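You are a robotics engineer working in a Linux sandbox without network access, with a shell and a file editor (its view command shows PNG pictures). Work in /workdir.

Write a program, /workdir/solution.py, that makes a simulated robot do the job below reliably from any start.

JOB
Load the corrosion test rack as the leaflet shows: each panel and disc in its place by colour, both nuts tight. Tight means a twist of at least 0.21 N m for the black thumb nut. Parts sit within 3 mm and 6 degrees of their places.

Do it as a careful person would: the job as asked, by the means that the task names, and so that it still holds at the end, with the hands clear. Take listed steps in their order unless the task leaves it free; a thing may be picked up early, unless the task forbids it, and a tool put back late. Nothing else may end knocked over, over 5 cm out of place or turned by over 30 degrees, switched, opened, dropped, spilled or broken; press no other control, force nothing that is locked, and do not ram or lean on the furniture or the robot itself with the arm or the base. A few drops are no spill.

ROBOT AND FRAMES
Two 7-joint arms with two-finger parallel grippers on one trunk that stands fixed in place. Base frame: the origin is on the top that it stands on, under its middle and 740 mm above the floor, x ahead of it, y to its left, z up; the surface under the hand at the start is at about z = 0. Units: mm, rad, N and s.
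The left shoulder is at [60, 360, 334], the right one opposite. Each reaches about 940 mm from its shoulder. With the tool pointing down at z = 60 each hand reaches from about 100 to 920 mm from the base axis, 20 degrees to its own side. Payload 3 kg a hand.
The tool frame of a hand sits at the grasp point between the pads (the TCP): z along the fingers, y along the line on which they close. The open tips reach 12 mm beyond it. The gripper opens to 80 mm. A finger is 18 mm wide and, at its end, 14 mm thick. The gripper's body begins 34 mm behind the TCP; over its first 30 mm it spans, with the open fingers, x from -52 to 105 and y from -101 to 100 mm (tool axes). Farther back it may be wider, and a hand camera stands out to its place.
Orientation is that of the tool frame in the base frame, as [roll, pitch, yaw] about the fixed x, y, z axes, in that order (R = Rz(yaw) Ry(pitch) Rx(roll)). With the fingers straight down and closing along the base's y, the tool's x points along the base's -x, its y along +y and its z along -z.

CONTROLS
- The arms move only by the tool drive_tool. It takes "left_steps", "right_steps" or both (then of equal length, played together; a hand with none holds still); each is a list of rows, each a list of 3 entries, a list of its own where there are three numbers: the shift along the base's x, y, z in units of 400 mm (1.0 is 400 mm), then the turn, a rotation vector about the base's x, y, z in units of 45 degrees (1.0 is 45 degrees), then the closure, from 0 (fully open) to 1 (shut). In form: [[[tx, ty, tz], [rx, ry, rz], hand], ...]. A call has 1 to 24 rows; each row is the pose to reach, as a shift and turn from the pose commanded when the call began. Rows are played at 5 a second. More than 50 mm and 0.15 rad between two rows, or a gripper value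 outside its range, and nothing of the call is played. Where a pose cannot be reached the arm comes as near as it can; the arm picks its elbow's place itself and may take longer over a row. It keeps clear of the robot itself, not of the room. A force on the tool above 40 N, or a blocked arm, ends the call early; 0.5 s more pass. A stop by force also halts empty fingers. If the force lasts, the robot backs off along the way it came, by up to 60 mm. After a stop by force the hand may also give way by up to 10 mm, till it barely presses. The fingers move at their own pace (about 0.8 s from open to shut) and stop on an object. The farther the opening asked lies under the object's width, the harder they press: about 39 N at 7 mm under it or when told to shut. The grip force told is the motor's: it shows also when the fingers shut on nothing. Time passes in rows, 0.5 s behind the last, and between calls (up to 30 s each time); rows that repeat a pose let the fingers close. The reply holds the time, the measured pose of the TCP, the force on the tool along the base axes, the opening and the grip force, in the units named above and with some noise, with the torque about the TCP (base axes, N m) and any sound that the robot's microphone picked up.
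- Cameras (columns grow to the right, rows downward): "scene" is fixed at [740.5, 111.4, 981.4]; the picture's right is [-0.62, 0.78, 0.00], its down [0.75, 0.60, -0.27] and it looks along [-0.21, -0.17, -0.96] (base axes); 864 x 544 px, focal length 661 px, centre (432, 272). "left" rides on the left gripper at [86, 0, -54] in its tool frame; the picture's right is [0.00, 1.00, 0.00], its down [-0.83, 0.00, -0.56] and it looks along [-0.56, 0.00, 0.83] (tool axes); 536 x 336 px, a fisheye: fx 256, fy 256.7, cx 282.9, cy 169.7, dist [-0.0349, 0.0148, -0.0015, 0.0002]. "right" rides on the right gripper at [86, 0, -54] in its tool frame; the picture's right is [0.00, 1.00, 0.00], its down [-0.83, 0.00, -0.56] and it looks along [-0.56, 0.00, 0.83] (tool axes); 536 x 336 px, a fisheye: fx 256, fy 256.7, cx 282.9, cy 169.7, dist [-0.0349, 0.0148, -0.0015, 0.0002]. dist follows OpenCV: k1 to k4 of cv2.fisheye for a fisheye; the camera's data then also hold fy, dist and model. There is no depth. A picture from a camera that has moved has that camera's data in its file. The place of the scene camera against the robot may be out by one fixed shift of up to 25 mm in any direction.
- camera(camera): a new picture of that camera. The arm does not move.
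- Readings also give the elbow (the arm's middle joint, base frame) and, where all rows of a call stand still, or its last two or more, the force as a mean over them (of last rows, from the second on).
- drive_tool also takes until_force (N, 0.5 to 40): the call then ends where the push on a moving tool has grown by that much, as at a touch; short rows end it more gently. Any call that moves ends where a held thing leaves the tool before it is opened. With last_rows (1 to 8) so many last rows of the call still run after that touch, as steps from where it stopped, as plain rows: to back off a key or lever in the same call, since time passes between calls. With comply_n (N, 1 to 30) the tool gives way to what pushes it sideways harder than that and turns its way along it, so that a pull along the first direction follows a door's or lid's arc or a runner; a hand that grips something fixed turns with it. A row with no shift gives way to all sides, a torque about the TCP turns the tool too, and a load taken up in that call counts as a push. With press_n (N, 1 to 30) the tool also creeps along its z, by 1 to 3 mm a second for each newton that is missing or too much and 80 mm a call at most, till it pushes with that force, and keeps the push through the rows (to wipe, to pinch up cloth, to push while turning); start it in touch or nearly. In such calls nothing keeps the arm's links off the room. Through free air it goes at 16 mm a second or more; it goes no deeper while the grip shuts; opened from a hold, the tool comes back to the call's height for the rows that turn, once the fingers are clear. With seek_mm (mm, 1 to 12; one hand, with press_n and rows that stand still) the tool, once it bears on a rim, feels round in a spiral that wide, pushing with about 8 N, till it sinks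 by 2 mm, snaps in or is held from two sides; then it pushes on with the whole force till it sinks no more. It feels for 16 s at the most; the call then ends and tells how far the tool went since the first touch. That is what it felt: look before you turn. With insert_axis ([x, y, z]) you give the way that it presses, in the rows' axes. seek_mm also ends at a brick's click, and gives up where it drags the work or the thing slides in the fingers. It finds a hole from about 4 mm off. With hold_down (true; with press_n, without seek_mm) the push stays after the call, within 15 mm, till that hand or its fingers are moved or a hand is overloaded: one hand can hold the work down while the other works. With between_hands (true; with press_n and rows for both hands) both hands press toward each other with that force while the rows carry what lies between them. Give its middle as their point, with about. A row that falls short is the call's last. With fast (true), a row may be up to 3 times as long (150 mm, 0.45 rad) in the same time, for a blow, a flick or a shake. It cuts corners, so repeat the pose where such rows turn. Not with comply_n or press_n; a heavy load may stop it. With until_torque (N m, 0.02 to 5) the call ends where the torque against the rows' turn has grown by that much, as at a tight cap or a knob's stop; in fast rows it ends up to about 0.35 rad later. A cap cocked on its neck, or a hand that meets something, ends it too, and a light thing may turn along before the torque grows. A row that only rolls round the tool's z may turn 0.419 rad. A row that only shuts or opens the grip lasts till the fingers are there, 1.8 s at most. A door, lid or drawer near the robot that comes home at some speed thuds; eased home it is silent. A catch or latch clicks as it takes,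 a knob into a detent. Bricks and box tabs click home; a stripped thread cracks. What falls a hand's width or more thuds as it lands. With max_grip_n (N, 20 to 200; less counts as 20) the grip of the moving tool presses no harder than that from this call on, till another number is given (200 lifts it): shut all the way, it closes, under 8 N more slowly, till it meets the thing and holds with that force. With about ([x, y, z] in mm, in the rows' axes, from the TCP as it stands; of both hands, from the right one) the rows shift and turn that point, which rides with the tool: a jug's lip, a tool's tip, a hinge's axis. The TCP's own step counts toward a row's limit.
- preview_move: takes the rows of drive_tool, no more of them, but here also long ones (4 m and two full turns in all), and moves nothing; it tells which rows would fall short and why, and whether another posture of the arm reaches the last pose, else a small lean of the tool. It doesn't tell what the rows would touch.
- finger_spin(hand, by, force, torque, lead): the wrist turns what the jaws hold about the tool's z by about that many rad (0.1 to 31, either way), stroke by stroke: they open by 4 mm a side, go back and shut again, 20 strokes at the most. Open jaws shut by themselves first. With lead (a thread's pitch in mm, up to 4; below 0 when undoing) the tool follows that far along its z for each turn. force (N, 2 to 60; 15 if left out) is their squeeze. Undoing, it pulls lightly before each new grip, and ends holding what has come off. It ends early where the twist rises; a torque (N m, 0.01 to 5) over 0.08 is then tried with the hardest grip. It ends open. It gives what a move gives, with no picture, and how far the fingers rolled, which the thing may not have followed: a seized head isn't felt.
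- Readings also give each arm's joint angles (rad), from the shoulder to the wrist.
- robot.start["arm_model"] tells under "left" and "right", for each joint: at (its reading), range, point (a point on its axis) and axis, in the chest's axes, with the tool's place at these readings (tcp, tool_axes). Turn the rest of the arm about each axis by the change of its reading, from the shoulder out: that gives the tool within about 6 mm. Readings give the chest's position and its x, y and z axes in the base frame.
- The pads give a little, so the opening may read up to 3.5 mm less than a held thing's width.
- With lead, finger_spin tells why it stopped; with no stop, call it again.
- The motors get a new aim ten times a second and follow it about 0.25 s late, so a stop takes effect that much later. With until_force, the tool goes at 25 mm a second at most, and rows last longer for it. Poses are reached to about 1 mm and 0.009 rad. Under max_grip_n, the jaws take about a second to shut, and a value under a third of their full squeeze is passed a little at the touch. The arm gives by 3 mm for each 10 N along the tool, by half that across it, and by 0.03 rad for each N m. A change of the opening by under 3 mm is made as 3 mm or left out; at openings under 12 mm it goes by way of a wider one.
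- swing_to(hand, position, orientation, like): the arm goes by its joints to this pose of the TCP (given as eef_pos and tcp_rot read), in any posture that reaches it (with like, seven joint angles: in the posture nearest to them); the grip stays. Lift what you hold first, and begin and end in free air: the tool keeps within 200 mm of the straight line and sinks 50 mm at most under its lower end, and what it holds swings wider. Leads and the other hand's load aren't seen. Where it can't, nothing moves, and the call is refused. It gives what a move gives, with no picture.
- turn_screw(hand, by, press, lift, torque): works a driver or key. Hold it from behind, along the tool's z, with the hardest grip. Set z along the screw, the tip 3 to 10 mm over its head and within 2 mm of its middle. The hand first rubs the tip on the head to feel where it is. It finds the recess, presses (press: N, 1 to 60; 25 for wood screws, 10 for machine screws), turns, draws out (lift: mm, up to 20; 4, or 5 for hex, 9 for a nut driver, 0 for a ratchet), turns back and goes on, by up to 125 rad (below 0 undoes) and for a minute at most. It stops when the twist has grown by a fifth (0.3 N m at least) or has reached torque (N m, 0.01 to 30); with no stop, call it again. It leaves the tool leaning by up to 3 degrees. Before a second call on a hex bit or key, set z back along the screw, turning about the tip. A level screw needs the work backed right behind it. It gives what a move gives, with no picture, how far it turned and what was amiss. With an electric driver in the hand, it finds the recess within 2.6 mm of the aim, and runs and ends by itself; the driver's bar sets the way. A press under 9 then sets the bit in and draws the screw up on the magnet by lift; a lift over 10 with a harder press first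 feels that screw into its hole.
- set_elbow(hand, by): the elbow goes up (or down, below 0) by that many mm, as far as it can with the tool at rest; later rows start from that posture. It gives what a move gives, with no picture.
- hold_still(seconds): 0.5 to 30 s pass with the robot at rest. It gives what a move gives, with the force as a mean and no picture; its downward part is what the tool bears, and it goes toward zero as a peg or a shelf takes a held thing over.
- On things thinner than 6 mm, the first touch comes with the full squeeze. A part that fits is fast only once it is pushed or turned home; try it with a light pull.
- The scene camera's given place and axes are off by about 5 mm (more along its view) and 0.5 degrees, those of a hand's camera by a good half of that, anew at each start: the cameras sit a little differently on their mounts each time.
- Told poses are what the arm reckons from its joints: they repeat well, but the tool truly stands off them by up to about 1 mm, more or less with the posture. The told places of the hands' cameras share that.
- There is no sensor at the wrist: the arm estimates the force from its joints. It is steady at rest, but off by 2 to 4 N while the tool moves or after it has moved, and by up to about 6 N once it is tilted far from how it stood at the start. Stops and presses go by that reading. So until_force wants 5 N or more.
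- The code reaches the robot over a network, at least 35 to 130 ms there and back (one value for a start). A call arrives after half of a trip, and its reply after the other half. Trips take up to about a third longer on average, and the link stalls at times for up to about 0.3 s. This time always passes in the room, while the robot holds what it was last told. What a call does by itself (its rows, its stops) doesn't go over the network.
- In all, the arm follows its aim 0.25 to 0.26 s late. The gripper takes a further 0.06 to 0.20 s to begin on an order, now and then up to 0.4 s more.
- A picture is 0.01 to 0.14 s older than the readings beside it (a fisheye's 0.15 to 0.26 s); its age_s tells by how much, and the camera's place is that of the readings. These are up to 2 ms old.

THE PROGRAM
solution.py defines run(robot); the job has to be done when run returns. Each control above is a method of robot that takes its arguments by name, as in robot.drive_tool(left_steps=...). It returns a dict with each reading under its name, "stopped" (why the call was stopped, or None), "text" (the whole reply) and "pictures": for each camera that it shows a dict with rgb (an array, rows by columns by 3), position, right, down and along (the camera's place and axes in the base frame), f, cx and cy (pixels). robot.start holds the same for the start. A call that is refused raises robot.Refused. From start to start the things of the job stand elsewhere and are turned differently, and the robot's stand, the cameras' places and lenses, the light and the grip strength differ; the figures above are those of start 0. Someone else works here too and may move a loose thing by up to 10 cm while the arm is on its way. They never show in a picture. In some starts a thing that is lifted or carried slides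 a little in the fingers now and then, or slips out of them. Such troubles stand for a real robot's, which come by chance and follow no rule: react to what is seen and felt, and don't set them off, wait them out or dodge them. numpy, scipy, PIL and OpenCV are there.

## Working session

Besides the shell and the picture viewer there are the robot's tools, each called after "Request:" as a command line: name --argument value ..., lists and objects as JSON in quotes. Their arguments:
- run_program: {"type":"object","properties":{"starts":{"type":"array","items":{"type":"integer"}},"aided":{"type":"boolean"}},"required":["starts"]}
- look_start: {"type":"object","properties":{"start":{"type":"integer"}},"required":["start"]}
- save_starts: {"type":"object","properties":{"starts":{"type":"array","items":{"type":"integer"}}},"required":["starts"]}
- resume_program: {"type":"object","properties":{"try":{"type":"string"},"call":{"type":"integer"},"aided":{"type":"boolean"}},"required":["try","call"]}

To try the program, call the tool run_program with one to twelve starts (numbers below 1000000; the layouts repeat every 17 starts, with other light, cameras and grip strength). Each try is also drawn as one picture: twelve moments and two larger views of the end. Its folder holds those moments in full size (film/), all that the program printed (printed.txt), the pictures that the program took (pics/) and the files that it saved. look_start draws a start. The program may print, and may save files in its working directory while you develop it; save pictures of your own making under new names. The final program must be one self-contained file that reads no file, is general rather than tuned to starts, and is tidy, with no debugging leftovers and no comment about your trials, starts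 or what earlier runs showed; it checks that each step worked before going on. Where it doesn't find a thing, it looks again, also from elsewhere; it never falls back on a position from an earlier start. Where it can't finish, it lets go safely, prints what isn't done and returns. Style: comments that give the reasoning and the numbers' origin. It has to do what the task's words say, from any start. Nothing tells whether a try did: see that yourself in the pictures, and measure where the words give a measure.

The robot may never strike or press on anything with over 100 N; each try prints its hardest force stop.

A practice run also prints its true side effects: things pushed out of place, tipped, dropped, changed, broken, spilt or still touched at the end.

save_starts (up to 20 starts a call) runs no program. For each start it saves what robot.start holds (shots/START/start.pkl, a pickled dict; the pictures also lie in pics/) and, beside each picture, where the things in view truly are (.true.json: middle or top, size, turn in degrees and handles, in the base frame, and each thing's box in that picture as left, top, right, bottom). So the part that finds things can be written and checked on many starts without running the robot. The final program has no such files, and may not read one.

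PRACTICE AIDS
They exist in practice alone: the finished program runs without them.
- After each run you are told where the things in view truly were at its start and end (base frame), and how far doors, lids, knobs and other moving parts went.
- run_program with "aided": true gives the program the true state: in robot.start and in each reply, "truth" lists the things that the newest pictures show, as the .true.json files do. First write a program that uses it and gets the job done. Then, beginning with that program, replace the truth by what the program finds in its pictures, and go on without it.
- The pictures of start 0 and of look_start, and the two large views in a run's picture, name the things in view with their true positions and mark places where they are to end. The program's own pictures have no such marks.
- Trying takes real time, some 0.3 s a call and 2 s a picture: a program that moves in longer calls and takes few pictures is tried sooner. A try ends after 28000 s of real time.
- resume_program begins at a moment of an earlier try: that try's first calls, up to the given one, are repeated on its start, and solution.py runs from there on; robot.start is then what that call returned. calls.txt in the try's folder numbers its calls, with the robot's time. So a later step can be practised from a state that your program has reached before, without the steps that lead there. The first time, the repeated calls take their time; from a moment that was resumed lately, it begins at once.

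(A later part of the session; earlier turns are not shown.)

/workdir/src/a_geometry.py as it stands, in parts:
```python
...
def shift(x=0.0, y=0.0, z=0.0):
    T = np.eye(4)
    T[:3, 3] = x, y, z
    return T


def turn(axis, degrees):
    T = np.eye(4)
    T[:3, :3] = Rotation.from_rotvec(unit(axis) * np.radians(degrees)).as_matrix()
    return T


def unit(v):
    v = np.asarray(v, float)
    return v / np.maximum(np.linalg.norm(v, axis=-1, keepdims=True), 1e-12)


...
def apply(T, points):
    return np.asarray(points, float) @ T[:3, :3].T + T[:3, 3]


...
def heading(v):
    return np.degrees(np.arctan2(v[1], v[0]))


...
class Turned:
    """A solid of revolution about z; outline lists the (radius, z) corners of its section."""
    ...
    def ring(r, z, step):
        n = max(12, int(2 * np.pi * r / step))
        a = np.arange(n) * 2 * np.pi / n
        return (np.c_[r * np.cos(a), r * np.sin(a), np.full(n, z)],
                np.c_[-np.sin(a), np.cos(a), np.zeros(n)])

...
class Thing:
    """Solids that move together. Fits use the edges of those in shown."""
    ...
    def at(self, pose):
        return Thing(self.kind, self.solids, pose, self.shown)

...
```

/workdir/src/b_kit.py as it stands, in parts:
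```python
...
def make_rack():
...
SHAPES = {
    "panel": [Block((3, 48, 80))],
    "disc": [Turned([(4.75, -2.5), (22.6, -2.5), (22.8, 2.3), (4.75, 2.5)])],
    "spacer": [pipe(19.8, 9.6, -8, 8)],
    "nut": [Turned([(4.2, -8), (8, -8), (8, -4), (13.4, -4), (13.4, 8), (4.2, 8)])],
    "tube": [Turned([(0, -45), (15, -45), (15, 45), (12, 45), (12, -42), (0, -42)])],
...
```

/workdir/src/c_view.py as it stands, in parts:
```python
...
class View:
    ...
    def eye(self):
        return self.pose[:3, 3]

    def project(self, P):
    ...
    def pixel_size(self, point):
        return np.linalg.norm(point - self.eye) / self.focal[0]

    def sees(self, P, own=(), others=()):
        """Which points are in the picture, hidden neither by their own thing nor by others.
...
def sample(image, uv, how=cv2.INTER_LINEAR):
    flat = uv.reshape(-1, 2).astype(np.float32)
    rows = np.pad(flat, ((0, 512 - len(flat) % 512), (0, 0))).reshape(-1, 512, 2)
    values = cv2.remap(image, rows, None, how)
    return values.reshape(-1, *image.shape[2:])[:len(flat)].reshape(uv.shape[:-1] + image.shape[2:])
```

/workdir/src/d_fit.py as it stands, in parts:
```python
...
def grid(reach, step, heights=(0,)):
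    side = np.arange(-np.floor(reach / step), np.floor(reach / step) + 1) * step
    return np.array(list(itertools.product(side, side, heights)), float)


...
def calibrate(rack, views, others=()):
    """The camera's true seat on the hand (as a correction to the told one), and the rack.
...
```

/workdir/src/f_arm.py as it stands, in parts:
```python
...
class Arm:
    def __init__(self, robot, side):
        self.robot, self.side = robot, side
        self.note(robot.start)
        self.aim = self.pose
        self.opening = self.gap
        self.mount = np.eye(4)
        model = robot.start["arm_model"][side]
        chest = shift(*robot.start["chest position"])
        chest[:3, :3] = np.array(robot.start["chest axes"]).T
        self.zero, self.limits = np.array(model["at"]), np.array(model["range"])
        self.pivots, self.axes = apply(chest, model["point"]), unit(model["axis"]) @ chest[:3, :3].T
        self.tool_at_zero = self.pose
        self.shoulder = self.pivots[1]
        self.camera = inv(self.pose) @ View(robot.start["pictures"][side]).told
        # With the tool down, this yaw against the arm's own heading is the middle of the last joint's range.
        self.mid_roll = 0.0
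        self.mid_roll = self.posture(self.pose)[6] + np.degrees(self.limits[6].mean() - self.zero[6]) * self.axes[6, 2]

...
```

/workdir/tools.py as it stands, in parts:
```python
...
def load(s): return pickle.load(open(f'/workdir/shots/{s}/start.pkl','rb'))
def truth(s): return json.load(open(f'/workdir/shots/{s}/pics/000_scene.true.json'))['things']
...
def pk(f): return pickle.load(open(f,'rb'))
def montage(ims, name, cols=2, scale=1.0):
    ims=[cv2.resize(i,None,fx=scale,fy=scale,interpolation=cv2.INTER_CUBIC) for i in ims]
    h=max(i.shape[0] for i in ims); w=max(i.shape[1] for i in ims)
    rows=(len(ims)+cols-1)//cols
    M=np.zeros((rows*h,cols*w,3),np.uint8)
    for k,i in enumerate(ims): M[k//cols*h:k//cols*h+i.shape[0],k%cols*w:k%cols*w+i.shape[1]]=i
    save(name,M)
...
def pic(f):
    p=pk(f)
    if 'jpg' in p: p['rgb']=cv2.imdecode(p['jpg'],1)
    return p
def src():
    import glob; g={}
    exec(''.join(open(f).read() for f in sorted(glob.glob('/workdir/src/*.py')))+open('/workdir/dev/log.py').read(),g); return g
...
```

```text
#33 preview_move {} left hand would fall short: row 12, 13, 14, 15 (row 12: joint 2, 7 at its end (1 is at the shoulder); short by 1.0 mm and 1.204 rad; another posture of the arm reaches the last pose)
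#34 preview_move {} every row is in reach
  vantage -45 0
#35 t47.6 drive l n24  p[267.0, 230.0, 261.4] F[-1.0, 1.0, 0.9] T0.07 gap79.9/0.1  
#36 t50.5 drive l n12  p[237.0, 191.6, 289.4] F[-0.8, 1.1, 0.1] T0.13 gap79.9/0.0  
#37 camera left
#38 preview_move {} every row is in reach
  vantage 0 0
#39 t53.6 drive l n12  p[370.7, 58.8, 290.0] F[0.0, 0.7, 0.9] T-0.02 gap79.9/0.0  
#40 camera left
#41 preview_move {} every row is in reach
  vantage 0 0
#42 t57.3 drive l n15  p[404.2, -22.7, 154.6] F[-0.7, 0.6, 0.0] T0.17 gap79.9/0.0  
#43 camera left
#44 preview_move {} every row is in reach
  vantage 0 0
#45 t61.7 drive l n18  p[410.7, 23.8, 153.6] F[-0.6, -1.4, 0.7] T0.14 gap79.9/0.0  
#46 camera left
#47 preview_move {} every row is in reach
  vantage 0 0
#48 t66.0 drive l n18  p[398.6, -20.6, 154.1] F[-0.7, 0.0, 0.4] T0.12 gap79.9/0.0  
#49 camera left
mount [-0.47  3.2  -0.48] [ 0.29 -0.3   0.  ] rack [393.5  -18.11  -0.62] z[-0.002  0.     1.   ] h44.96 [np.float64(0.57), np.float64(0.57), np.float64(0.61)]

start 44: the program crashed; ended at 1 s after 1 calls; force stops 0; side effects: none; picture: runs/009_start44/film.png
truly, at the start (base frame, mm): steel disc middle [465.0, -346.0, 20.0], turned 90.0 degrees; nylon spacer middle [551.0, -517.0, 8.0], turned -84.0 degrees; copper disc middle [390.0, -412.0, 20.0], turned 90.0 degrees; nylon spacer middle [653.0, -223.0, 16.0], turned -92.0 degrees; brass disc middle [390.0, -280.0, 20.0], turned 90.0 degrees; nylon spacer middle [659.0, -332.0, 16.0], turned 156.0 degrees; steel disc middle [465.0, -412.0, 20.0], turned 90.0 degrees; nylon spacer middle [617.0, -221.0, 16.0], turned -98.0 degrees; copper disc middle [465.0, -280.0, 20.0], turned 90.0 degrees; nylon spacer middle [503.0, -530.0, 8.0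], turned 150.0 degrees; brass disc middle [390.0, -346.0, 20.0], turned 90.0 degrees; nylon spacer middle [655.0, -399.0, 16.0], turned 68.0 degrees; red scribed panel middle [385.0, 200.0, 48.0], turned 90.0 degrees; white scribed panel middle [460.0, 115.0, 48.0], turned 90.0 degrees; blue scribed panel middle [385.0, 115.0, 48.0], turned 90.0 degrees; green scribed panel middle [460.0, 200.0, 48.0], turned 90.0 degrees
truly, at the end (base frame, mm): steel disc middle [465.0, -346.0, 20.0], turned 90.0 degrees; nylon spacer middle [551.0, -517.0, 8.0], turned -84.0 degrees; copper disc middle [390.0, -412.0, 20.0], turned 90.0 degrees; nylon spacer middle [653.0, -223.0, 16.0], turned -92.0 degrees; brass disc middle [390.0, -280.0, 20.0], turned 90.0 degrees; nylon spacer middle [659.0, -332.0, 16.0], turned 156.0 degrees; steel disc middle [465.0, -412.0, 20.0], turned 90.0 degrees; nylon spacer middle [617.0, -221.0, 16.0], turned -98.0 degrees; copper disc middle [465.0, -280.0, 20.0], turned 90.0 degrees; nylon spacer middle [503.0, -530.0, 8.0], turned 150.0 degrees; brass disc middle [390.0, -346.0, 20.0], turned 90.0 degrees; nylon spacer middle [655.0, -399.0, 16.0], turned 68.0 degrees; red scribed panel middle [385.0, 200.0, 48.0], turned 90.0 degrees; white scribed panel middle [460.0, 115.0, 48.0], turned 90.0 degrees; blue scribed panel middle [385.0, 115.0, 48.0], turned 90.0 degrees; green scribed panel middle [460.0, 200.0, 48.0], turned 90.0 degrees
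44.97680407490567 -45.22045324950322
mat [505. -90.   0.] z[0. 0. 1.] h-2.00
#1 drive_tool REFUSED -0.0012499999999999734 is not a number from 0 to 1
Traceback (most recent call last):
  File "solution.py", line 724, in run
    other.move(*other.course(other.aim,park[other],140,BULK))
    ~~~~~~~~~~^^^^^^^^^^^^^^^^^^^^^^^^^^^^^^^^^^^^^^^^^^^^^^^
  File "solution.py", line 662, in move
    return self.drive(rows[1:] + rows[-1:], **options)
           ~~~~~~~~~~^^^^^^^^^^^^^^^^^^^^^^^^^^^^^^^^^
  File "solution.py", line 647, in drive
    self.note(self.robot.drive_tool(**{self.side + "_steps": self.rows(now)}, **options))
              ~~~~~~~~~~~~~~~~~~~~~^^^^^^^^^^^^^^^^^^^^^^^^^^^^^^^^^^^^^^^^^^^^^^^^^^^^^
  File "solution.py", line 684, in call
    try: r = f(**kw)
             ~^^^^^^
Refused: -0.0012499999999999734 is not a number from 0 to 1

start 47: the program crashed; ended at 1 s after 1 calls; force stops 0; side effects: none; picture: runs/009_start47/film.png
truly, at the start (base frame, mm): steel disc middle [465.0, -246.0, 20.0], turned 90.0 degrees; nylon spacer middle [356.0, -130.0, 16.0], turned 93.0 degrees; copper disc middle [390.0, -312.0, 20.0], turned 90.0 degrees; nylon spacer middle [447.0, -452.0, 8.0], turned 76.0 degrees; brass disc middle [390.0, -180.0, 20.0], turned 90.0 degrees; nylon spacer middle [569.0, -159.0, 16.0], turned 92.0 degrees; steel disc middle [465.0, -312.0, 20.0], turned 90.0 degrees; nylon spacer middle [545.0, -408.0, 8.0], turned 34.0 degrees; copper disc middle [465.0, -180.0, 20.0], turned 90.0 degrees; nylon spacer middle [648.0, -189.0, 16.0], turned 159.0 degrees; brass disc middle [390.0, -246.0, 20.0], turned 90.0 degrees; nylon spacer middle [553.0, -276.0, 16.0], turned 50.0 degrees; red scribed panel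 middle [385.0, 300.0, 48.0], turned 90.0 degrees; white scribed panel middle [460.0, 215.0, 48.0], turned 90.0 degrees; blue scribed panel middle [385.0, 215.0, 48.0], turned 90.0 degrees; green scribed panel middle [460.0, 300.0, 48.0], turned 90.0 degrees
truly, at the end (base frame, mm): steel disc middle [465.0, -246.0, 20.0], turned 90.0 degrees; nylon spacer middle [356.0, -130.0, 16.0], turned 93.0 degrees; copper disc middle [390.0, -312.0, 20.0], turned 90.0 degrees; nylon spacer middle [447.0, -452.0, 8.0], turned 76.0 degrees; brass disc middle [390.0, -180.0, 20.0], turned 90.0 degrees; nylon spacer middle [569.0, -159.0, 16.0], turned 92.0 degrees; steel disc middle [465.0, -312.0, 20.0], turned 90.0 degrees; nylon spacer middle [545.0, -408.0, 8.0], turned 34.0 degrees; copper disc middle [465.0, -180.0, 20.0], turned 90.0 degrees; nylon spacer middle [648.0, -189.0, 16.0], turned 159.0 degrees; brass disc middle [390.0, -246.0, 20.0], turned 90.0 degrees; nylon spacer middle [553.0, -276.0, 16.0], turned 50.0 degrees; red scribed panel middle [385.0, 300.0, 48.0], turned 90.0 degrees; white scribed panel middle [460.0, 215.0, 48.0], turned 90.0 degrees; blue scribed panel middle [385.0, 215.0, 48.0], turned 90.0 degrees; green scribed panel middle [460.0, 300.0, 48.0], turned 90.0 degrees
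45.33825549298843 -45.04039147203023
mat [515.  20.   0.] z[0. 0. 1.] h-2.00
#1 drive_tool REFUSED -0.0012499999999999734 is not a number from 0 to 1
Traceback (most recent call last):
  File "solution.py", line 724, in run
    other.move(*other.course(other.aim,park[other],140,BULK))
    ~~~~~~~~~~^^^^^^^^^^^^^^^^^^^^^^^^^^^^^^^^^^^^^^^^^^^^^^^
  File "solution.py", line 662, in move
    return self.drive(rows[1:] + rows[-1:], **options)
           ~~~~~~~~~~^^^^^^^^^^^^^^^^^^^^^^^^^^^^^^^^^
  File "solution.py", line 647, in drive
    self.note(self.robot.drive_tool(**{self.side + "_steps": self.rows(now)}, **options))
              ~~~~~~~~~~~~~~~~~~~~~^^^^^^^^^^^^^^^^^^^^^^^^^^^^^^^^^^^^^^^^^^^^^^^^^^^^^
  File "solution.py", line 684, in call
    try: r = f(**kw)
             ~^^^^^^
Refused: -0.0012499999999999734 is not a number from 0 to 1

start 48: the program ran to its end; ended at 57 s after 39 calls; force stops 0; side effects: none; picture: runs/009_start48/film.png
truly, at the start (base frame, mm): steel disc middle [609.0, -234.0, 20.0], turned 135.0 degrees; nylon spacer middle [839.0, -225.0, 8.0], turned -126.0 degrees; copper disc middle [602.0, -334.0, 20.0], turned 135.0 degrees; nylon spacer middle [745.0, -216.0, 16.0], turned 147.0 degrees; brass disc middle [509.0, -240.0, 20.0], turned 135.0 degrees; nylon spacer middle [762.0, -305.0, 8.0], turned -60.0 degrees; steel disc middle [655.0, -281.0, 20.0], turned 135.0 degrees; nylon spacer middle [443.0, -269.0, 9.0], turned -39.0 degrees; copper disc middle [562.0, -187.0, 20.0], turned 135.0 degrees; nylon spacer middle [750.0, -355.0, 8.0], turned 95.0 degrees; brass disc middle [556.0, -287.0, 20.0], turned 135.0 degrees; nylon spacer middle [614.0, -132.0, 16.0], turned -27.0 degrees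; red scribed panel middle [166.0, 95.0, 48.0], turned 135.0 degrees; white scribed panel middle [279.0, 88.0, 48.0], turned 135.0 degrees; blue scribed panel middle [226.0, 35.0, 48.0], turned 135.0 degrees; green scribed panel middle [219.0, 148.0, 48.0], turned 135.0 degrees
truly, at the end (base frame, mm): steel disc middle [609.0, -234.0, 20.0], turned 135.0 degrees; nylon spacer middle [839.0, -225.0, 8.0], turned -126.0 degrees; copper disc middle [602.0, -334.0, 20.0], turned 135.0 degrees; nylon spacer middle [745.0, -216.0, 16.0], turned 147.0 degrees; brass disc middle [509.0, -240.0, 20.0], turned 135.0 degrees; nylon spacer middle [762.0, -305.0, 8.0], turned -60.0 degrees; steel disc middle [655.0, -281.0, 20.0], turned 135.0 degrees; nylon spacer middle [443.0, -269.0, 9.0], turned -39.0 degrees; copper disc middle [562.0, -187.0, 20.0], turned 135.0 degrees; nylon spacer middle [750.0, -355.0, 8.0], turned 95.0 degrees; brass disc middle [556.0, -287.0, 20.0], turned 135.0 degrees; nylon spacer middle [614.0, -132.0, 16.0], turned -27.0 degrees; red scribed panel middle [166.0, 95.0, 48.0], turned 135.0 degrees; white scribed panel middle [279.0, 88.0, 48.0], turned 135.0 degrees; blue scribed panel middle [226.0, 35.0, 48.0], turned 135.0 degrees; green scribed panel middle [219.0, 148.0, 48.0], turned 135.0 degrees
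] F[0.7, -0.2, -0.1] T0.07 gap79.9/0.0  
#2 preview_move {} every row is in reach
  vantage 15 0
#3 t7.7 drive r n12  p[781.5, -344.0, 288.6] F[0.9, 0.3, -0.6] T0.17 gap79.9/0.1  
#4 camera right
#5 preview_move {} every row is in reach
  vantage 0 0
#6 t10.5 drive r n9  p[654.1, -213.5, 289.3] F[1.9, 1.7, 2.1] T-0.05 gap79.9/0.1  
#7 camera right
#8 preview_move {} every row is in reach
  vantage 0 0
#9 t13.2 drive r n9  p[529.7, -84.0, 289.3] F[1.9, 0.8, -0.9] T0.08 gap79.9/0.1  
#10 camera right
rack [423.84 -55.9   -0.59] z[0.002 0.001 1.   ] h45.09 0.533447875640982
#11 preview_move {} every row is in reach
  vantage 0 0
#12 t16.9 drive r n9  p[437.0, -52.0, 154.5] F[-1.8, -0.5, -2.0] T0.05 gap79.9/0.0  
#13 camera right
#14 preview_move {} every row is in reach
  vantage 0 0
#15 t21.4 drive r n18  p[435.2, -99.6, 153.3] F[0.5, 2.0, 0.5] T0.12 gap79.9/0.0  
#16 camera right
#17 preview_move {} every row is in reach
  vantage 0 0
#18 t25.9 drive r n18  p[430.3, -54.5, 153.7] F[0.5, -1.9, 0.9] T0.17 gap79.9/0.0  
#19 camera right
mount [-0.84  2.   -1.03] [-0.28 -0.01  0.09] rack [ 4.2766e+02 -5.3180e+01  1.0000e-02] z[-0.003 -0.004  1.   ] h44.93 [np.float64(0.58), np.float64(0.67), np.float64(0.67)]
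#20 t33.0 drive r n24  p[388.7, -437.1, 298.8] F[0.9, 0.9, 0.0] T0.05 gap79.9/0.1  
#21 t35.0 drive r n7  p[380.0, -519.8, 330.2] F[2.4, 1.0, -0.1] T0.05 gap79.9/0.0  
#22 preview_move {} every row is in reach
  vantage -30 12
#23 t38.2 drive l n12  p[224.0, 308.9, 286.2] F[0.3, 0.5, -1.4] T0.15 gap79.9/0.0  
#24 camera left
#25 preview_move {} every row is in reach
  vantage 0 0
#26 t40.9 drive l n9  p[292.9, 159.4, 290.0] F[-0.5, 0.8, -1.9] T0.14 gap79.9/0.2  
#27 camera left
#28 preview_move {} every row is in reach
  vantage 0 0
#29 t43.6 drive l n9  p[418.0, 30.1, 289.3] F[0.5, 0.7, -1.4] T0.05 gap79.9/0.1  
#30 camera left
#31 preview_move {} every row is in reach
  vantage 0 0
#32 t47.5 drive l n15  p[439.1, -58.4, 154.0] F[-0.4, 0.3, -0.8] T0.1 gap79.9/0.1  
#33 camera left
#34 preview_move {} every row is in reach
  vantage 0 0
#35 t52.1 drive l n18  p[445.5, -10.7, 153.4] F[1.3, 0.0, -0.8] T0.16 gap79.9/0.2  
#36 camera left
#37 preview_move {} every row is in reach
  vantage 0 0
#38 t56.5 drive l n18  p[434.2, -55.9, 153.8] F[0.9, -0.1, -0.6] T-0.01 gap79.9/0.1  
#39 camera left
mount [1.13 1.55 3.93] [0.1  0.08 0.47] rack [ 4.2839e+02 -5.3330e+01 -3.0000e-01] z[-0.001 -0.001  1.   ] h44.80 [np.float64(0.61), np.float64(0.61), np.float64(0.62)]

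start 49: the program ran to its end; ended at 55 s after 39 calls; force stops 0; side effects: none; picture: runs/009_start49/film.png
truly, at the start (base frame, mm): steel disc middle [465.0, -446.0, 20.0], turned 90.0 degrees; nylon spacer middle [591.0, -344.0, 16.0], turned -157.0 degrees; copper disc middle [390.0, -512.0, 20.0], turned 90.0 degrees; nylon spacer middle [678.0, -364.0, 9.0], turned 84.0 degrees; brass disc middle [390.0, -380.0, 20.0], turned 90.0 degrees; nylon spacer middle [612.0, -587.0, 8.0], turned -48.0 degrees; steel disc middle [465.0, -512.0, 20.0], turned 90.0 degrees; nylon spacer middle [370.0, -637.0, 8.0], turned 69.0 degrees; copper disc middle [465.0, -380.0, 20.0], turned 90.0 degrees; nylon spacer middle [446.0, -645.0, 8.0], turned 131.0 degrees; brass disc middle [390.0, -446.0, 20.0], turned 90.0 degrees; nylon spacer middle [679.0, -513.0, 8.0], turned -13.0 degrees; red scribed panel middle [385.0, 100.0, 48.0], turned 90.0 degrees; white scribed panel middle [460.0, 15.0, 48.0], turned 90.0 degrees; blue scribed panel middle [385.0, 15.0, 48.0], turned 90.0 degrees; green scribed panel middle [460.0, 100.0, 48.0], turned 90.0 degrees
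truly, at the end (base frame, mm): steel disc middle [465.0, -446.0, 20.0], turned 90.0 degrees; nylon spacer middle [591.0, -344.0, 16.0], turned -157.0 degrees; copper disc middle [390.0, -512.0, 20.0], turned 90.0 degrees; nylon spacer middle [678.0, -364.0, 9.0], turned 84.0 degrees; brass disc middle [390.0, -380.0, 20.0], turned 90.0 degrees; nylon spacer middle [612.0, -587.0, 8.0], turned -48.0 degrees; steel disc middle [465.0, -512.0, 20.0], turned 90.0 degrees; nylon spacer middle [370.0, -637.0, 8.0], turned 69.0 degrees; copper disc middle [465.0, -380.0, 20.0], turned 90.0 degrees; nylon spacer middle [446.0, -645.0, 8.0], turned 131.0 degrees; brass disc middle [390.0, -446.0, 20.0], turned 90.0 degrees; nylon spacer middle [679.0, -513.0, 8.0], turned -13.0 degrees; red scribed panel middle [385.0, 100.0, 48.0], turned 90.0 degrees; white scribed panel middle [460.0, 15.0, 48.0], turned 90.0 degrees; blue scribed panel middle [385.0, 15.0, 48.0], turned 90.0 degrees; green scribed panel middle [460.0, 100.0, 48.0], turned 90.0 degrees
0.0  
#2 preview_move {} every row is in reach
  vantage 0 0
#3 t7.7 drive r n9  p[534.4, -628.9, 289.5] F[2.2, -1.6, -0.5] T-0.19 gap79.9/0.0  
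#4 camera right
#5 preview_move {} every row is in reach
  vantage 0 0
#6 t10.4 drive r n9  p[528.8, -448.7, 290.2] F[0.8, -2.6, 1.3] T-0.21 gap79.9/0.1  
#7 camera right
#8 preview_move {} every row is in reach
  vantage 0 0
#9 t13.1 drive r n9  p[522.1, -268.7, 289.5] F[-0.5, -2.6, 2.8] T-0.32 gap79.9/0.1  
#10 camera right
rack [ 4.6408e+02 -1.8957e+02  1.1000e-01] z[ 0.001 -0.001  1.   ] h-0.17 0.5287617602590334
#11 preview_move {} every row is in reach
  vantage 0 0
#12 t16.8 drive r n9  p[477.2, -189.9, 154.3] F[0.6, -1.6, -0.1] T-0.11 gap79.9/0.0  
#13 camera right
#14 preview_move {} every row is in reach
  vantage 0 0
#15 t21.2 drive r n18  p[461.8, -235.3, 152.7] F[-1.1, -0.1, 1.7] T-0.24 gap79.9/0.1  
#16 camera right
#17 preview_move {} every row is in reach
  vantage 0 0
#18 t25.7 drive r n18  p[470.4, -190.3, 154.5] F[-0.4, -0.6, 1.4] T0.0 gap79.9/0.1  
#19 camera right
mount [-0.1   0.83  0.72] [ 0.06 -0.04 -0.19] rack [ 4.6515e+02 -1.9008e+02  8.0000e-02] z[-0.004  0.001  1.   ] h-0.04 [np.float64(0.57), np.float64(0.58), np.float64(0.66)]
#20 t32.8 drive r n24  p[396.3, -461.2, 298.6] F[-0.4, 0.3, 1.0] T-0.09 gap79.9/0.0  
#21 t34.8 drive r n7  p[380.1, -520.2, 330.0] F[0.7, 1.2, -0.2] T-0.07 gap79.9/0.0  
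#22 preview_move {} every row is in reach
  vantage 0 0
#23 t38.0 drive l n12  p[504.7, 250.4, 289.5] F[2.4, 0.3, 1.2] T-0.08 gap79.9/0.1  
#24 camera left
#25 preview_move {} every row is in reach
  vantage 0 0
#26 t40.6 drive l n9  p[510.9, 70.9, 289.2] F[1.3, 0.9, 0.5] T-0.06 gap79.9/0.1  
#27 camera left
#28 preview_move {} every row is in reach
  vantage 0 0
#29 t43.3 drive l n9  p[517.0, -108.5, 288.9] F[0.6, 0.6, -0.1] T-0.12 gap79.9/0.1  
#30 camera left
#31 preview_move {} every row is in reach
  vantage 0 0
#32 t46.0 drive l n9  p[477.3, -197.1, 154.6] F[1.9, 0.4, 1.6] T-0.24 gap79.9/0.1  
#33 camera left
#34 preview_move {} every row is in reach
  vantage 0 0
#35 t50.4 drive l n18  p[486.9, -151.7, 154.0] F[2.4, 0.1, 0.8] T-0.1 gap79.9/0.0  
#36 camera left
#37 preview_move {} every row is in reach
  vantage 0 0
#38 t54.9 drive l n18  p[470.5, -192.9, 154.3] F[1.9, 0.2, 0.0] T-0.15 gap79.9/0.0  
#39 camera left
mount [ 0.16  1.   -5.43] [-0.16  0.18  0.09] rack [ 4.6348e+02 -1.9019e+02 -8.0000e-02] z[-0.003  0.001  1.   ] h-0.14 [np.float64(0.58), np.float64(0.62), np.float64(0.66)]
```

```bash
cd /workdir && cat > dev/log.py <<'EOF'


import pickle, time, os
_LOG = open('log.txt', 'w', buffering=1) if os.path.basename(os.getcwd()) != 'workdir' else None
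def log(*a):
    print(*a, file=_LOG)
class Spy:
    def __init__(s, robot):
        s._r = robot; s.start = robot.start; s.Refused = robot.Refused; s.n = 0; s.truth = robot.start.get('truth'); s.t = 0
    def __getattr__(s, name):
        f = getattr(s._r, name)
        def call(**kw):
            s.n += 1
            try: r = f(**kw)
            except s.Refused as e:
                log(f'#{s.n} {name} REFUSED', e); raise
            if r.get('truth'): s.truth = r['truth']
            s.t = r.get('t', s.t)
            if name == 'camera':
                p = dict(r['pictures'][kw['camera']]); p['truth'] = r.get('truth'); p['gap'] = getattr(s, 'gaps', {}).get(kw['camera']); p['side'] = kw['camera']
                p['jpg'] = cv2.imencode('.png', p.pop('rgb'))[1]
                pickle.dump(p, open(f'p{s.n:03d}.pkl', 'wb')); log(f'#{s.n} camera {kw["camera"]}')
                return r
            if 'left_finger_gap' in r: s.gaps = {k: r[k + '_finger_gap'] for k in ('left', 'right')}
            h = kw.get('hand') or ('left' if 'left_steps' in kw else 'right')
            o = ' '.join(f'{k}={np.round(v, 2).tolist() if not isinstance(v, (str, bool)) else v}' for k, v in kw.items() if not k.endswith('_steps') and k != 'hand')
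            if h + '_eef_pos' in r:
                extra = {k: v for k, v in r.items() if (not k.startswith(('left', 'right', 'chest')) and k not in ('t', 'text', 'pictures', 'truth', 'stopped'))}
                why = (r["stopped"] or "").split("; the commanded")[0].replace('the force on the tool changed by as much as was asked', 'TOUCH').replace(f' ({h} hand)', '')
                log(f'#{s.n} t{r["t"]:.0f} {name[:5]} {h[0]} n{len(kw.get(h + "_steps", []))} {o} p{r[h + "_eef_pos"]} F{r[h + "_contact_force"]} T{r[h + "_torque"][2]} gap{r[h + "_finger_gap"]}/{r[h + "_gripper_force"]:.0f} {why} {extra or ""}')
            elif 'fall short' in r['text']: log(f'#{s.n} {name} {r["text"][:160]}')
            return r
        return call
def fmt(T):
    return f'[{T[0,3]:.1f} {T[1,3]:.1f} {T[2,3]:.1f}] z[{T[0,2]:.2f} {T[1,2]:.2f} {T[2,2]:.2f}] h{heading(T[:3,0]):.1f}'
def ftw(t): return f'{t[:3].round(2)} {np.degrees(t[3:]).round(2)}'
EOF
sed -i 's/self.opening = self.gap$/self.opening = min(self.gap, FULL_GAP)/' src/f_arm.py
ls runs/009_start41 runs/009_start49 | head -40 | tr '\n' ' '; python3 -c "
from tools import *
import glob
ims=[]
for s in (41,49,48):
    fs=sorted(glob.glob('runs/009_start%d/p*.pkl'%s))
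    ims+=[np.ascontiguousarray(pic(fs[i])['rgb'][::-1,::-1]) for i in (0,1,7)]
montage(ims,'m.png',3,1)"
```

```text
runs/009_start41: calls.txt film film.png p004.pkl p007.pkl p010.pkl p013.pkl p016.pkl p019.pkl p031.pkl p037.pkl p040.pkl p043.pkl p046.pkl p049.pkl pics printed.txt solution.py  runs/009_start49: calls.txt film film.png p004.pkl p007.pkl p010.pkl p013.pkl p016.pkl p019.pkl p024.pkl p027.pkl p030.pkl p033.pkl p036.pkl p039.pkl pics printed.txt solution.py 
```

View /workdir/v/m.png

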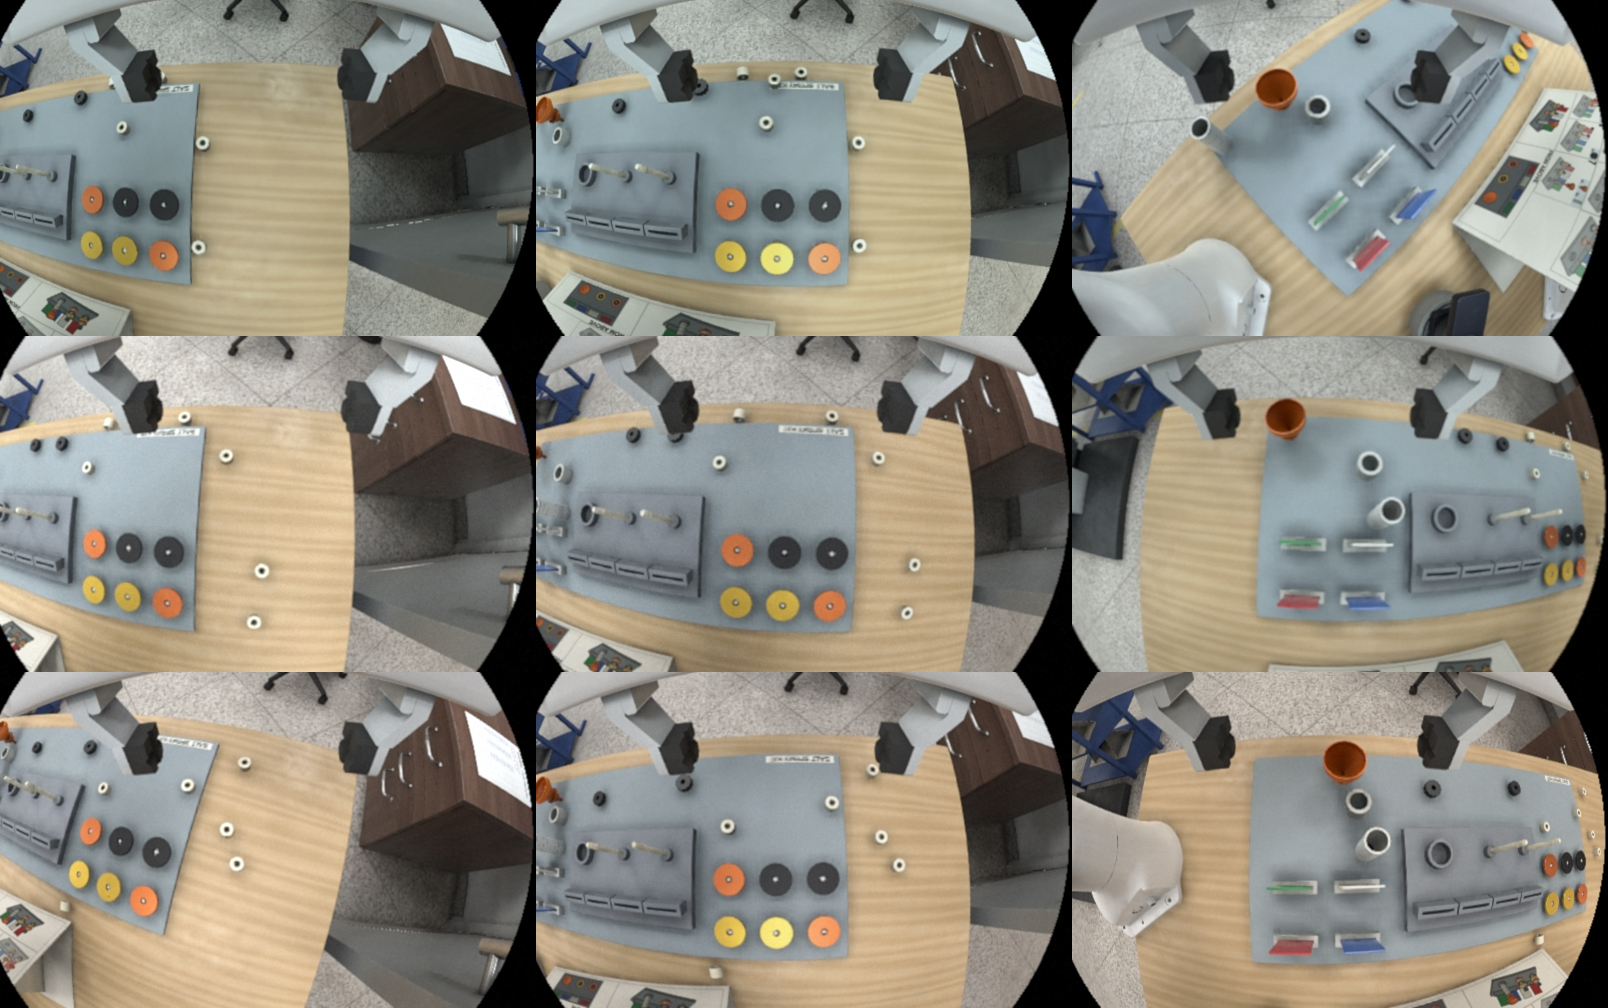

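```bash
cd /workdir && cat >> tools.py <<'EOF'
MATS={0:(500,0,0),1:(424.3,0,45),2:(424.3,0,45),3:(500,-200,0),4:(500,-100,0),5:(424.3,0,45),6:(500,-100,0),7:(424.3,0,45),8:(424.3,0,45),9:(424.3,0,45),10:(500,-100,0),11:(500,0,0),12:(424.3,0,45),13:(500,0,0),14:(459.6,-35.4,45),15:(500,-200,0),16:(459.6,-35.4,45)}
def views_of(g,d,mounts=None):
    import glob
    out=[]
    for f in sorted(glob.glob(f'/workdir/runs/{d}/p*.pkl')):
        p=pic(f); v=g['View'](p); v.side=p['side']; v.name=f.split('/')[-1][:-4]; v.truth=p.get('truth'); v.gap=p.get('gap') or 80
        st=load(0); T=np.eye(4); T[:3,3]=(86,0,-54)
        cam=g['inv'](g['tool']((515,219.8,281.7)))@g['View'](st['pictures']['left']).told
        v.tool=v.told@g['inv'](cam); v.blockers=[g['HAND'].at(v.tool),g['make_fingers'](v.gap).at(v.tool)]
        out.append(v)
    return out
EOF
cat > t3.py <<'EOF'
from tools import *
g=src(); globals().update(g)
import collections
S=collections.defaultdict(list); data={}
for s in (35,36,37,38,39,40,41,48,49):
    vs=views_of(g,f'009_start{s}'); x,y,a=MATS[s%17]; M=shift(x,y)@turn(Z,a)
    rack=make_rack().at(M@shift(-35,10)); mounts={}
    for side,o in(('right',0),('left',6)):
        mounts[side],_=calibrate(rack,vs[o+3:o+6])
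        for v in vs[o:o+6]: v.pose=v.told@mounts[side]
    data[s]=mounts
    things=[]
    for t in truth(s%17):
        k=t['name'].split()[-1]
        if t['tilt']>5: continue
        things.append((t['name'],Thing(k,SHAPES[k],shift(*t['centre'])@turn(Z,a))))
    for v in vs:
        def col(P): return np.log(sample(v.smooth,v.project(P))+8)
        G=apply(M,np.array([[u,w,8] for u in range(-150,151,10) for w in range(-340,341,10)],float)); G=G[v.sees(G,(),[rack])]
        if len(G)<30: continue
        m=np.median(col(G),0)
        def add(n,P):
            if len(P)<2: return
            c=col(P)-m; S[n].append(np.median(np.c_[c.mean(1),c[:,0]-c[:,1],c[:,1]-c[:,2]],0))
        S['matabs'].append([m.mean(),m[0]-m[1],m[1]-m[2]])
        for u in(-180,180):
            for w in range(-300,301,100):
                P=apply(M,grid(8,4)+(u,w,0)); add('wood',P[v.sees(P,(),[rack])])
        for k in range(10): add('mat',G[np.random.randint(len(G))]+grid(4,4))
        P=apply(rack.pose,grid(10,5)+(0,30,26)); add('plate',P[v.sees(P,[rack])])
        for n,t in things:
            if v.pixel_size(t.place)>2.2: continue
            oth=[o for _,o in things if o is not t]+[rack]
            if t.kind=='panel': P=apply(t.pose,[[x,y,z] for x in(-1.5,1.5) for y in(-12,0,12) for z in(0,10,20)]); P=P[np.abs(unit(v.eye-P)@t.pose[:3,0])>0.3]
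            else: P=apply(t.pose,Turned.ring(*((15,2.5) if t.kind=='disc' else (7.4,8)),3)[0])
            if len(P): add(n,P[v.sees(P,[t],oth)])
            if t.kind=='spacer':
                P=apply(t.pose,Turned.ring(10,0,3)[0]); e=unit(v.eye-P); P=P[(e*unit(P-t.place)).sum(1)>0.5]
                if len(P): add('side',P[v.sees(P,[t],oth)])
pickle.dump(data,open('mounts9.pkl','wb'))
for n,a in S.items(): print(f'{n:22s}',len(a),*[np.percentile(a,[2,20,50,80,98],axis=0)[:,i].round(2) for i in range(3)])
EOF
python3 t3.py
```

```text
matabs                 108 [4.91 5.01 5.07 5.14 5.25] [-0.11 -0.08 -0.04 -0.02  0.01] [-0.06 -0.03 -0.02 -0.01  0.01]
wood                   1153 [-1.07 -0.05  0.07  0.14  0.22] [0.02 0.16 0.18 0.19 0.21] [0.02 0.21 0.24 0.26 0.29]
mat                    1080 [-1.01 -0.21 -0.01  0.09  0.18] [-0.05 -0.02 -0.01  0.02  0.58] [-0.03 -0.01 -0.01  0.02  0.64]
plate                  106 [-0.35 -0.19 -0.07 -0.01  0.02] [-0.02 -0.    0.01  0.02  0.03] [-0.04 -0.03 -0.02 -0.02 -0.01]
steel disc             133 [-1.23 -1.08 -1.   -0.92 -0.72] [0.04 0.05 0.06 0.06 0.08] [-0.01 -0.    0.01  0.03  0.11]
nylon spacer           273 [-1.01  0.21  0.31  0.36  0.43] [0.02 0.04 0.07 0.08 0.1 ] [0.02 0.07 0.09 0.12 0.14]
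copper disc            140 [-0.52 -0.37 -0.27 -0.18  0.05] [0.3  0.56 0.59 0.61 0.62] [0.23 0.45 0.49 0.51 0.52]
side                   192 [-1.   -0.38 -0.18 -0.07  0.15] [0.02 0.04 0.06 0.11 0.14] [0.02 0.09 0.11 0.17 0.21]
brass disc             158 [-0.4  -0.24 -0.14 -0.02  0.19] [0.07 0.21 0.22 0.24 0.25] [0.09 0.76 0.8  0.83 0.85]
red scribed panel      23 [-0.98 -0.76 -0.49  0.16  0.27] [0.   0.02 0.83 1.02 1.36] [-0.02  0.01  0.04  0.17  0.23]
blue scribed panel     30 [-0.69 -0.65 -0.46 -0.3  -0.03] [-0.49 -0.44 -0.27 -0.18  0.04] [-0.58 -0.54 -0.45 -0.3   0.04]
white scribed panel    13 [0.02 0.1  0.14 0.19 0.28] [0.   0.01 0.02 0.03 0.04] [0.03 0.03 0.04 0.04 0.05]
green scribed panel    4 [-0.72 -0.7  -0.69 -0.67 -0.65] [-0.87 -0.86 -0.86 -0.84 -0.83] [0.48 0.48 0.49 0.49 0.49]
```

```bash
cd /workdir && cat > t4.py <<'EOF'
from tools import *
g=src(); globals().update(g)
mo=pk('mounts9.pkl'); ims=[]
for s,uv in ((49,None),(48,None),(38,None),(35,None)):
    vs=views_of(g,f'009_start{s}')
    best=[]
    for v in vs:
        c=np.log(v.smooth+8); m=((c[...,0]-c[...,1]>0.75)&(c[...,1]-c[...,2]>0.4)).astype(np.uint8)
        n,l,st,ce=cv2.connectedComponentsWithStats(m)
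        if n>1:
            k=1+st[1:,4].argmax(); x,y=ce[k]
            if 45<x<490 and 45<y<290: best.append((max(st[k,2],st[k,3])/min(st[k,2],st[k,3])*st[k,4]**.5,v,int(x),int(y)))
    for a,v,x,y in sorted(best,key=lambda b:-b[0])[:2]:
        ims.append(np.ascontiguousarray(v.rgb[y-45:y+45,x-45:x+45][::-1,::-1]))
montage(ims,'m.png',4,4)
EOF
python3 t4.py
```

```text
(no output)
```

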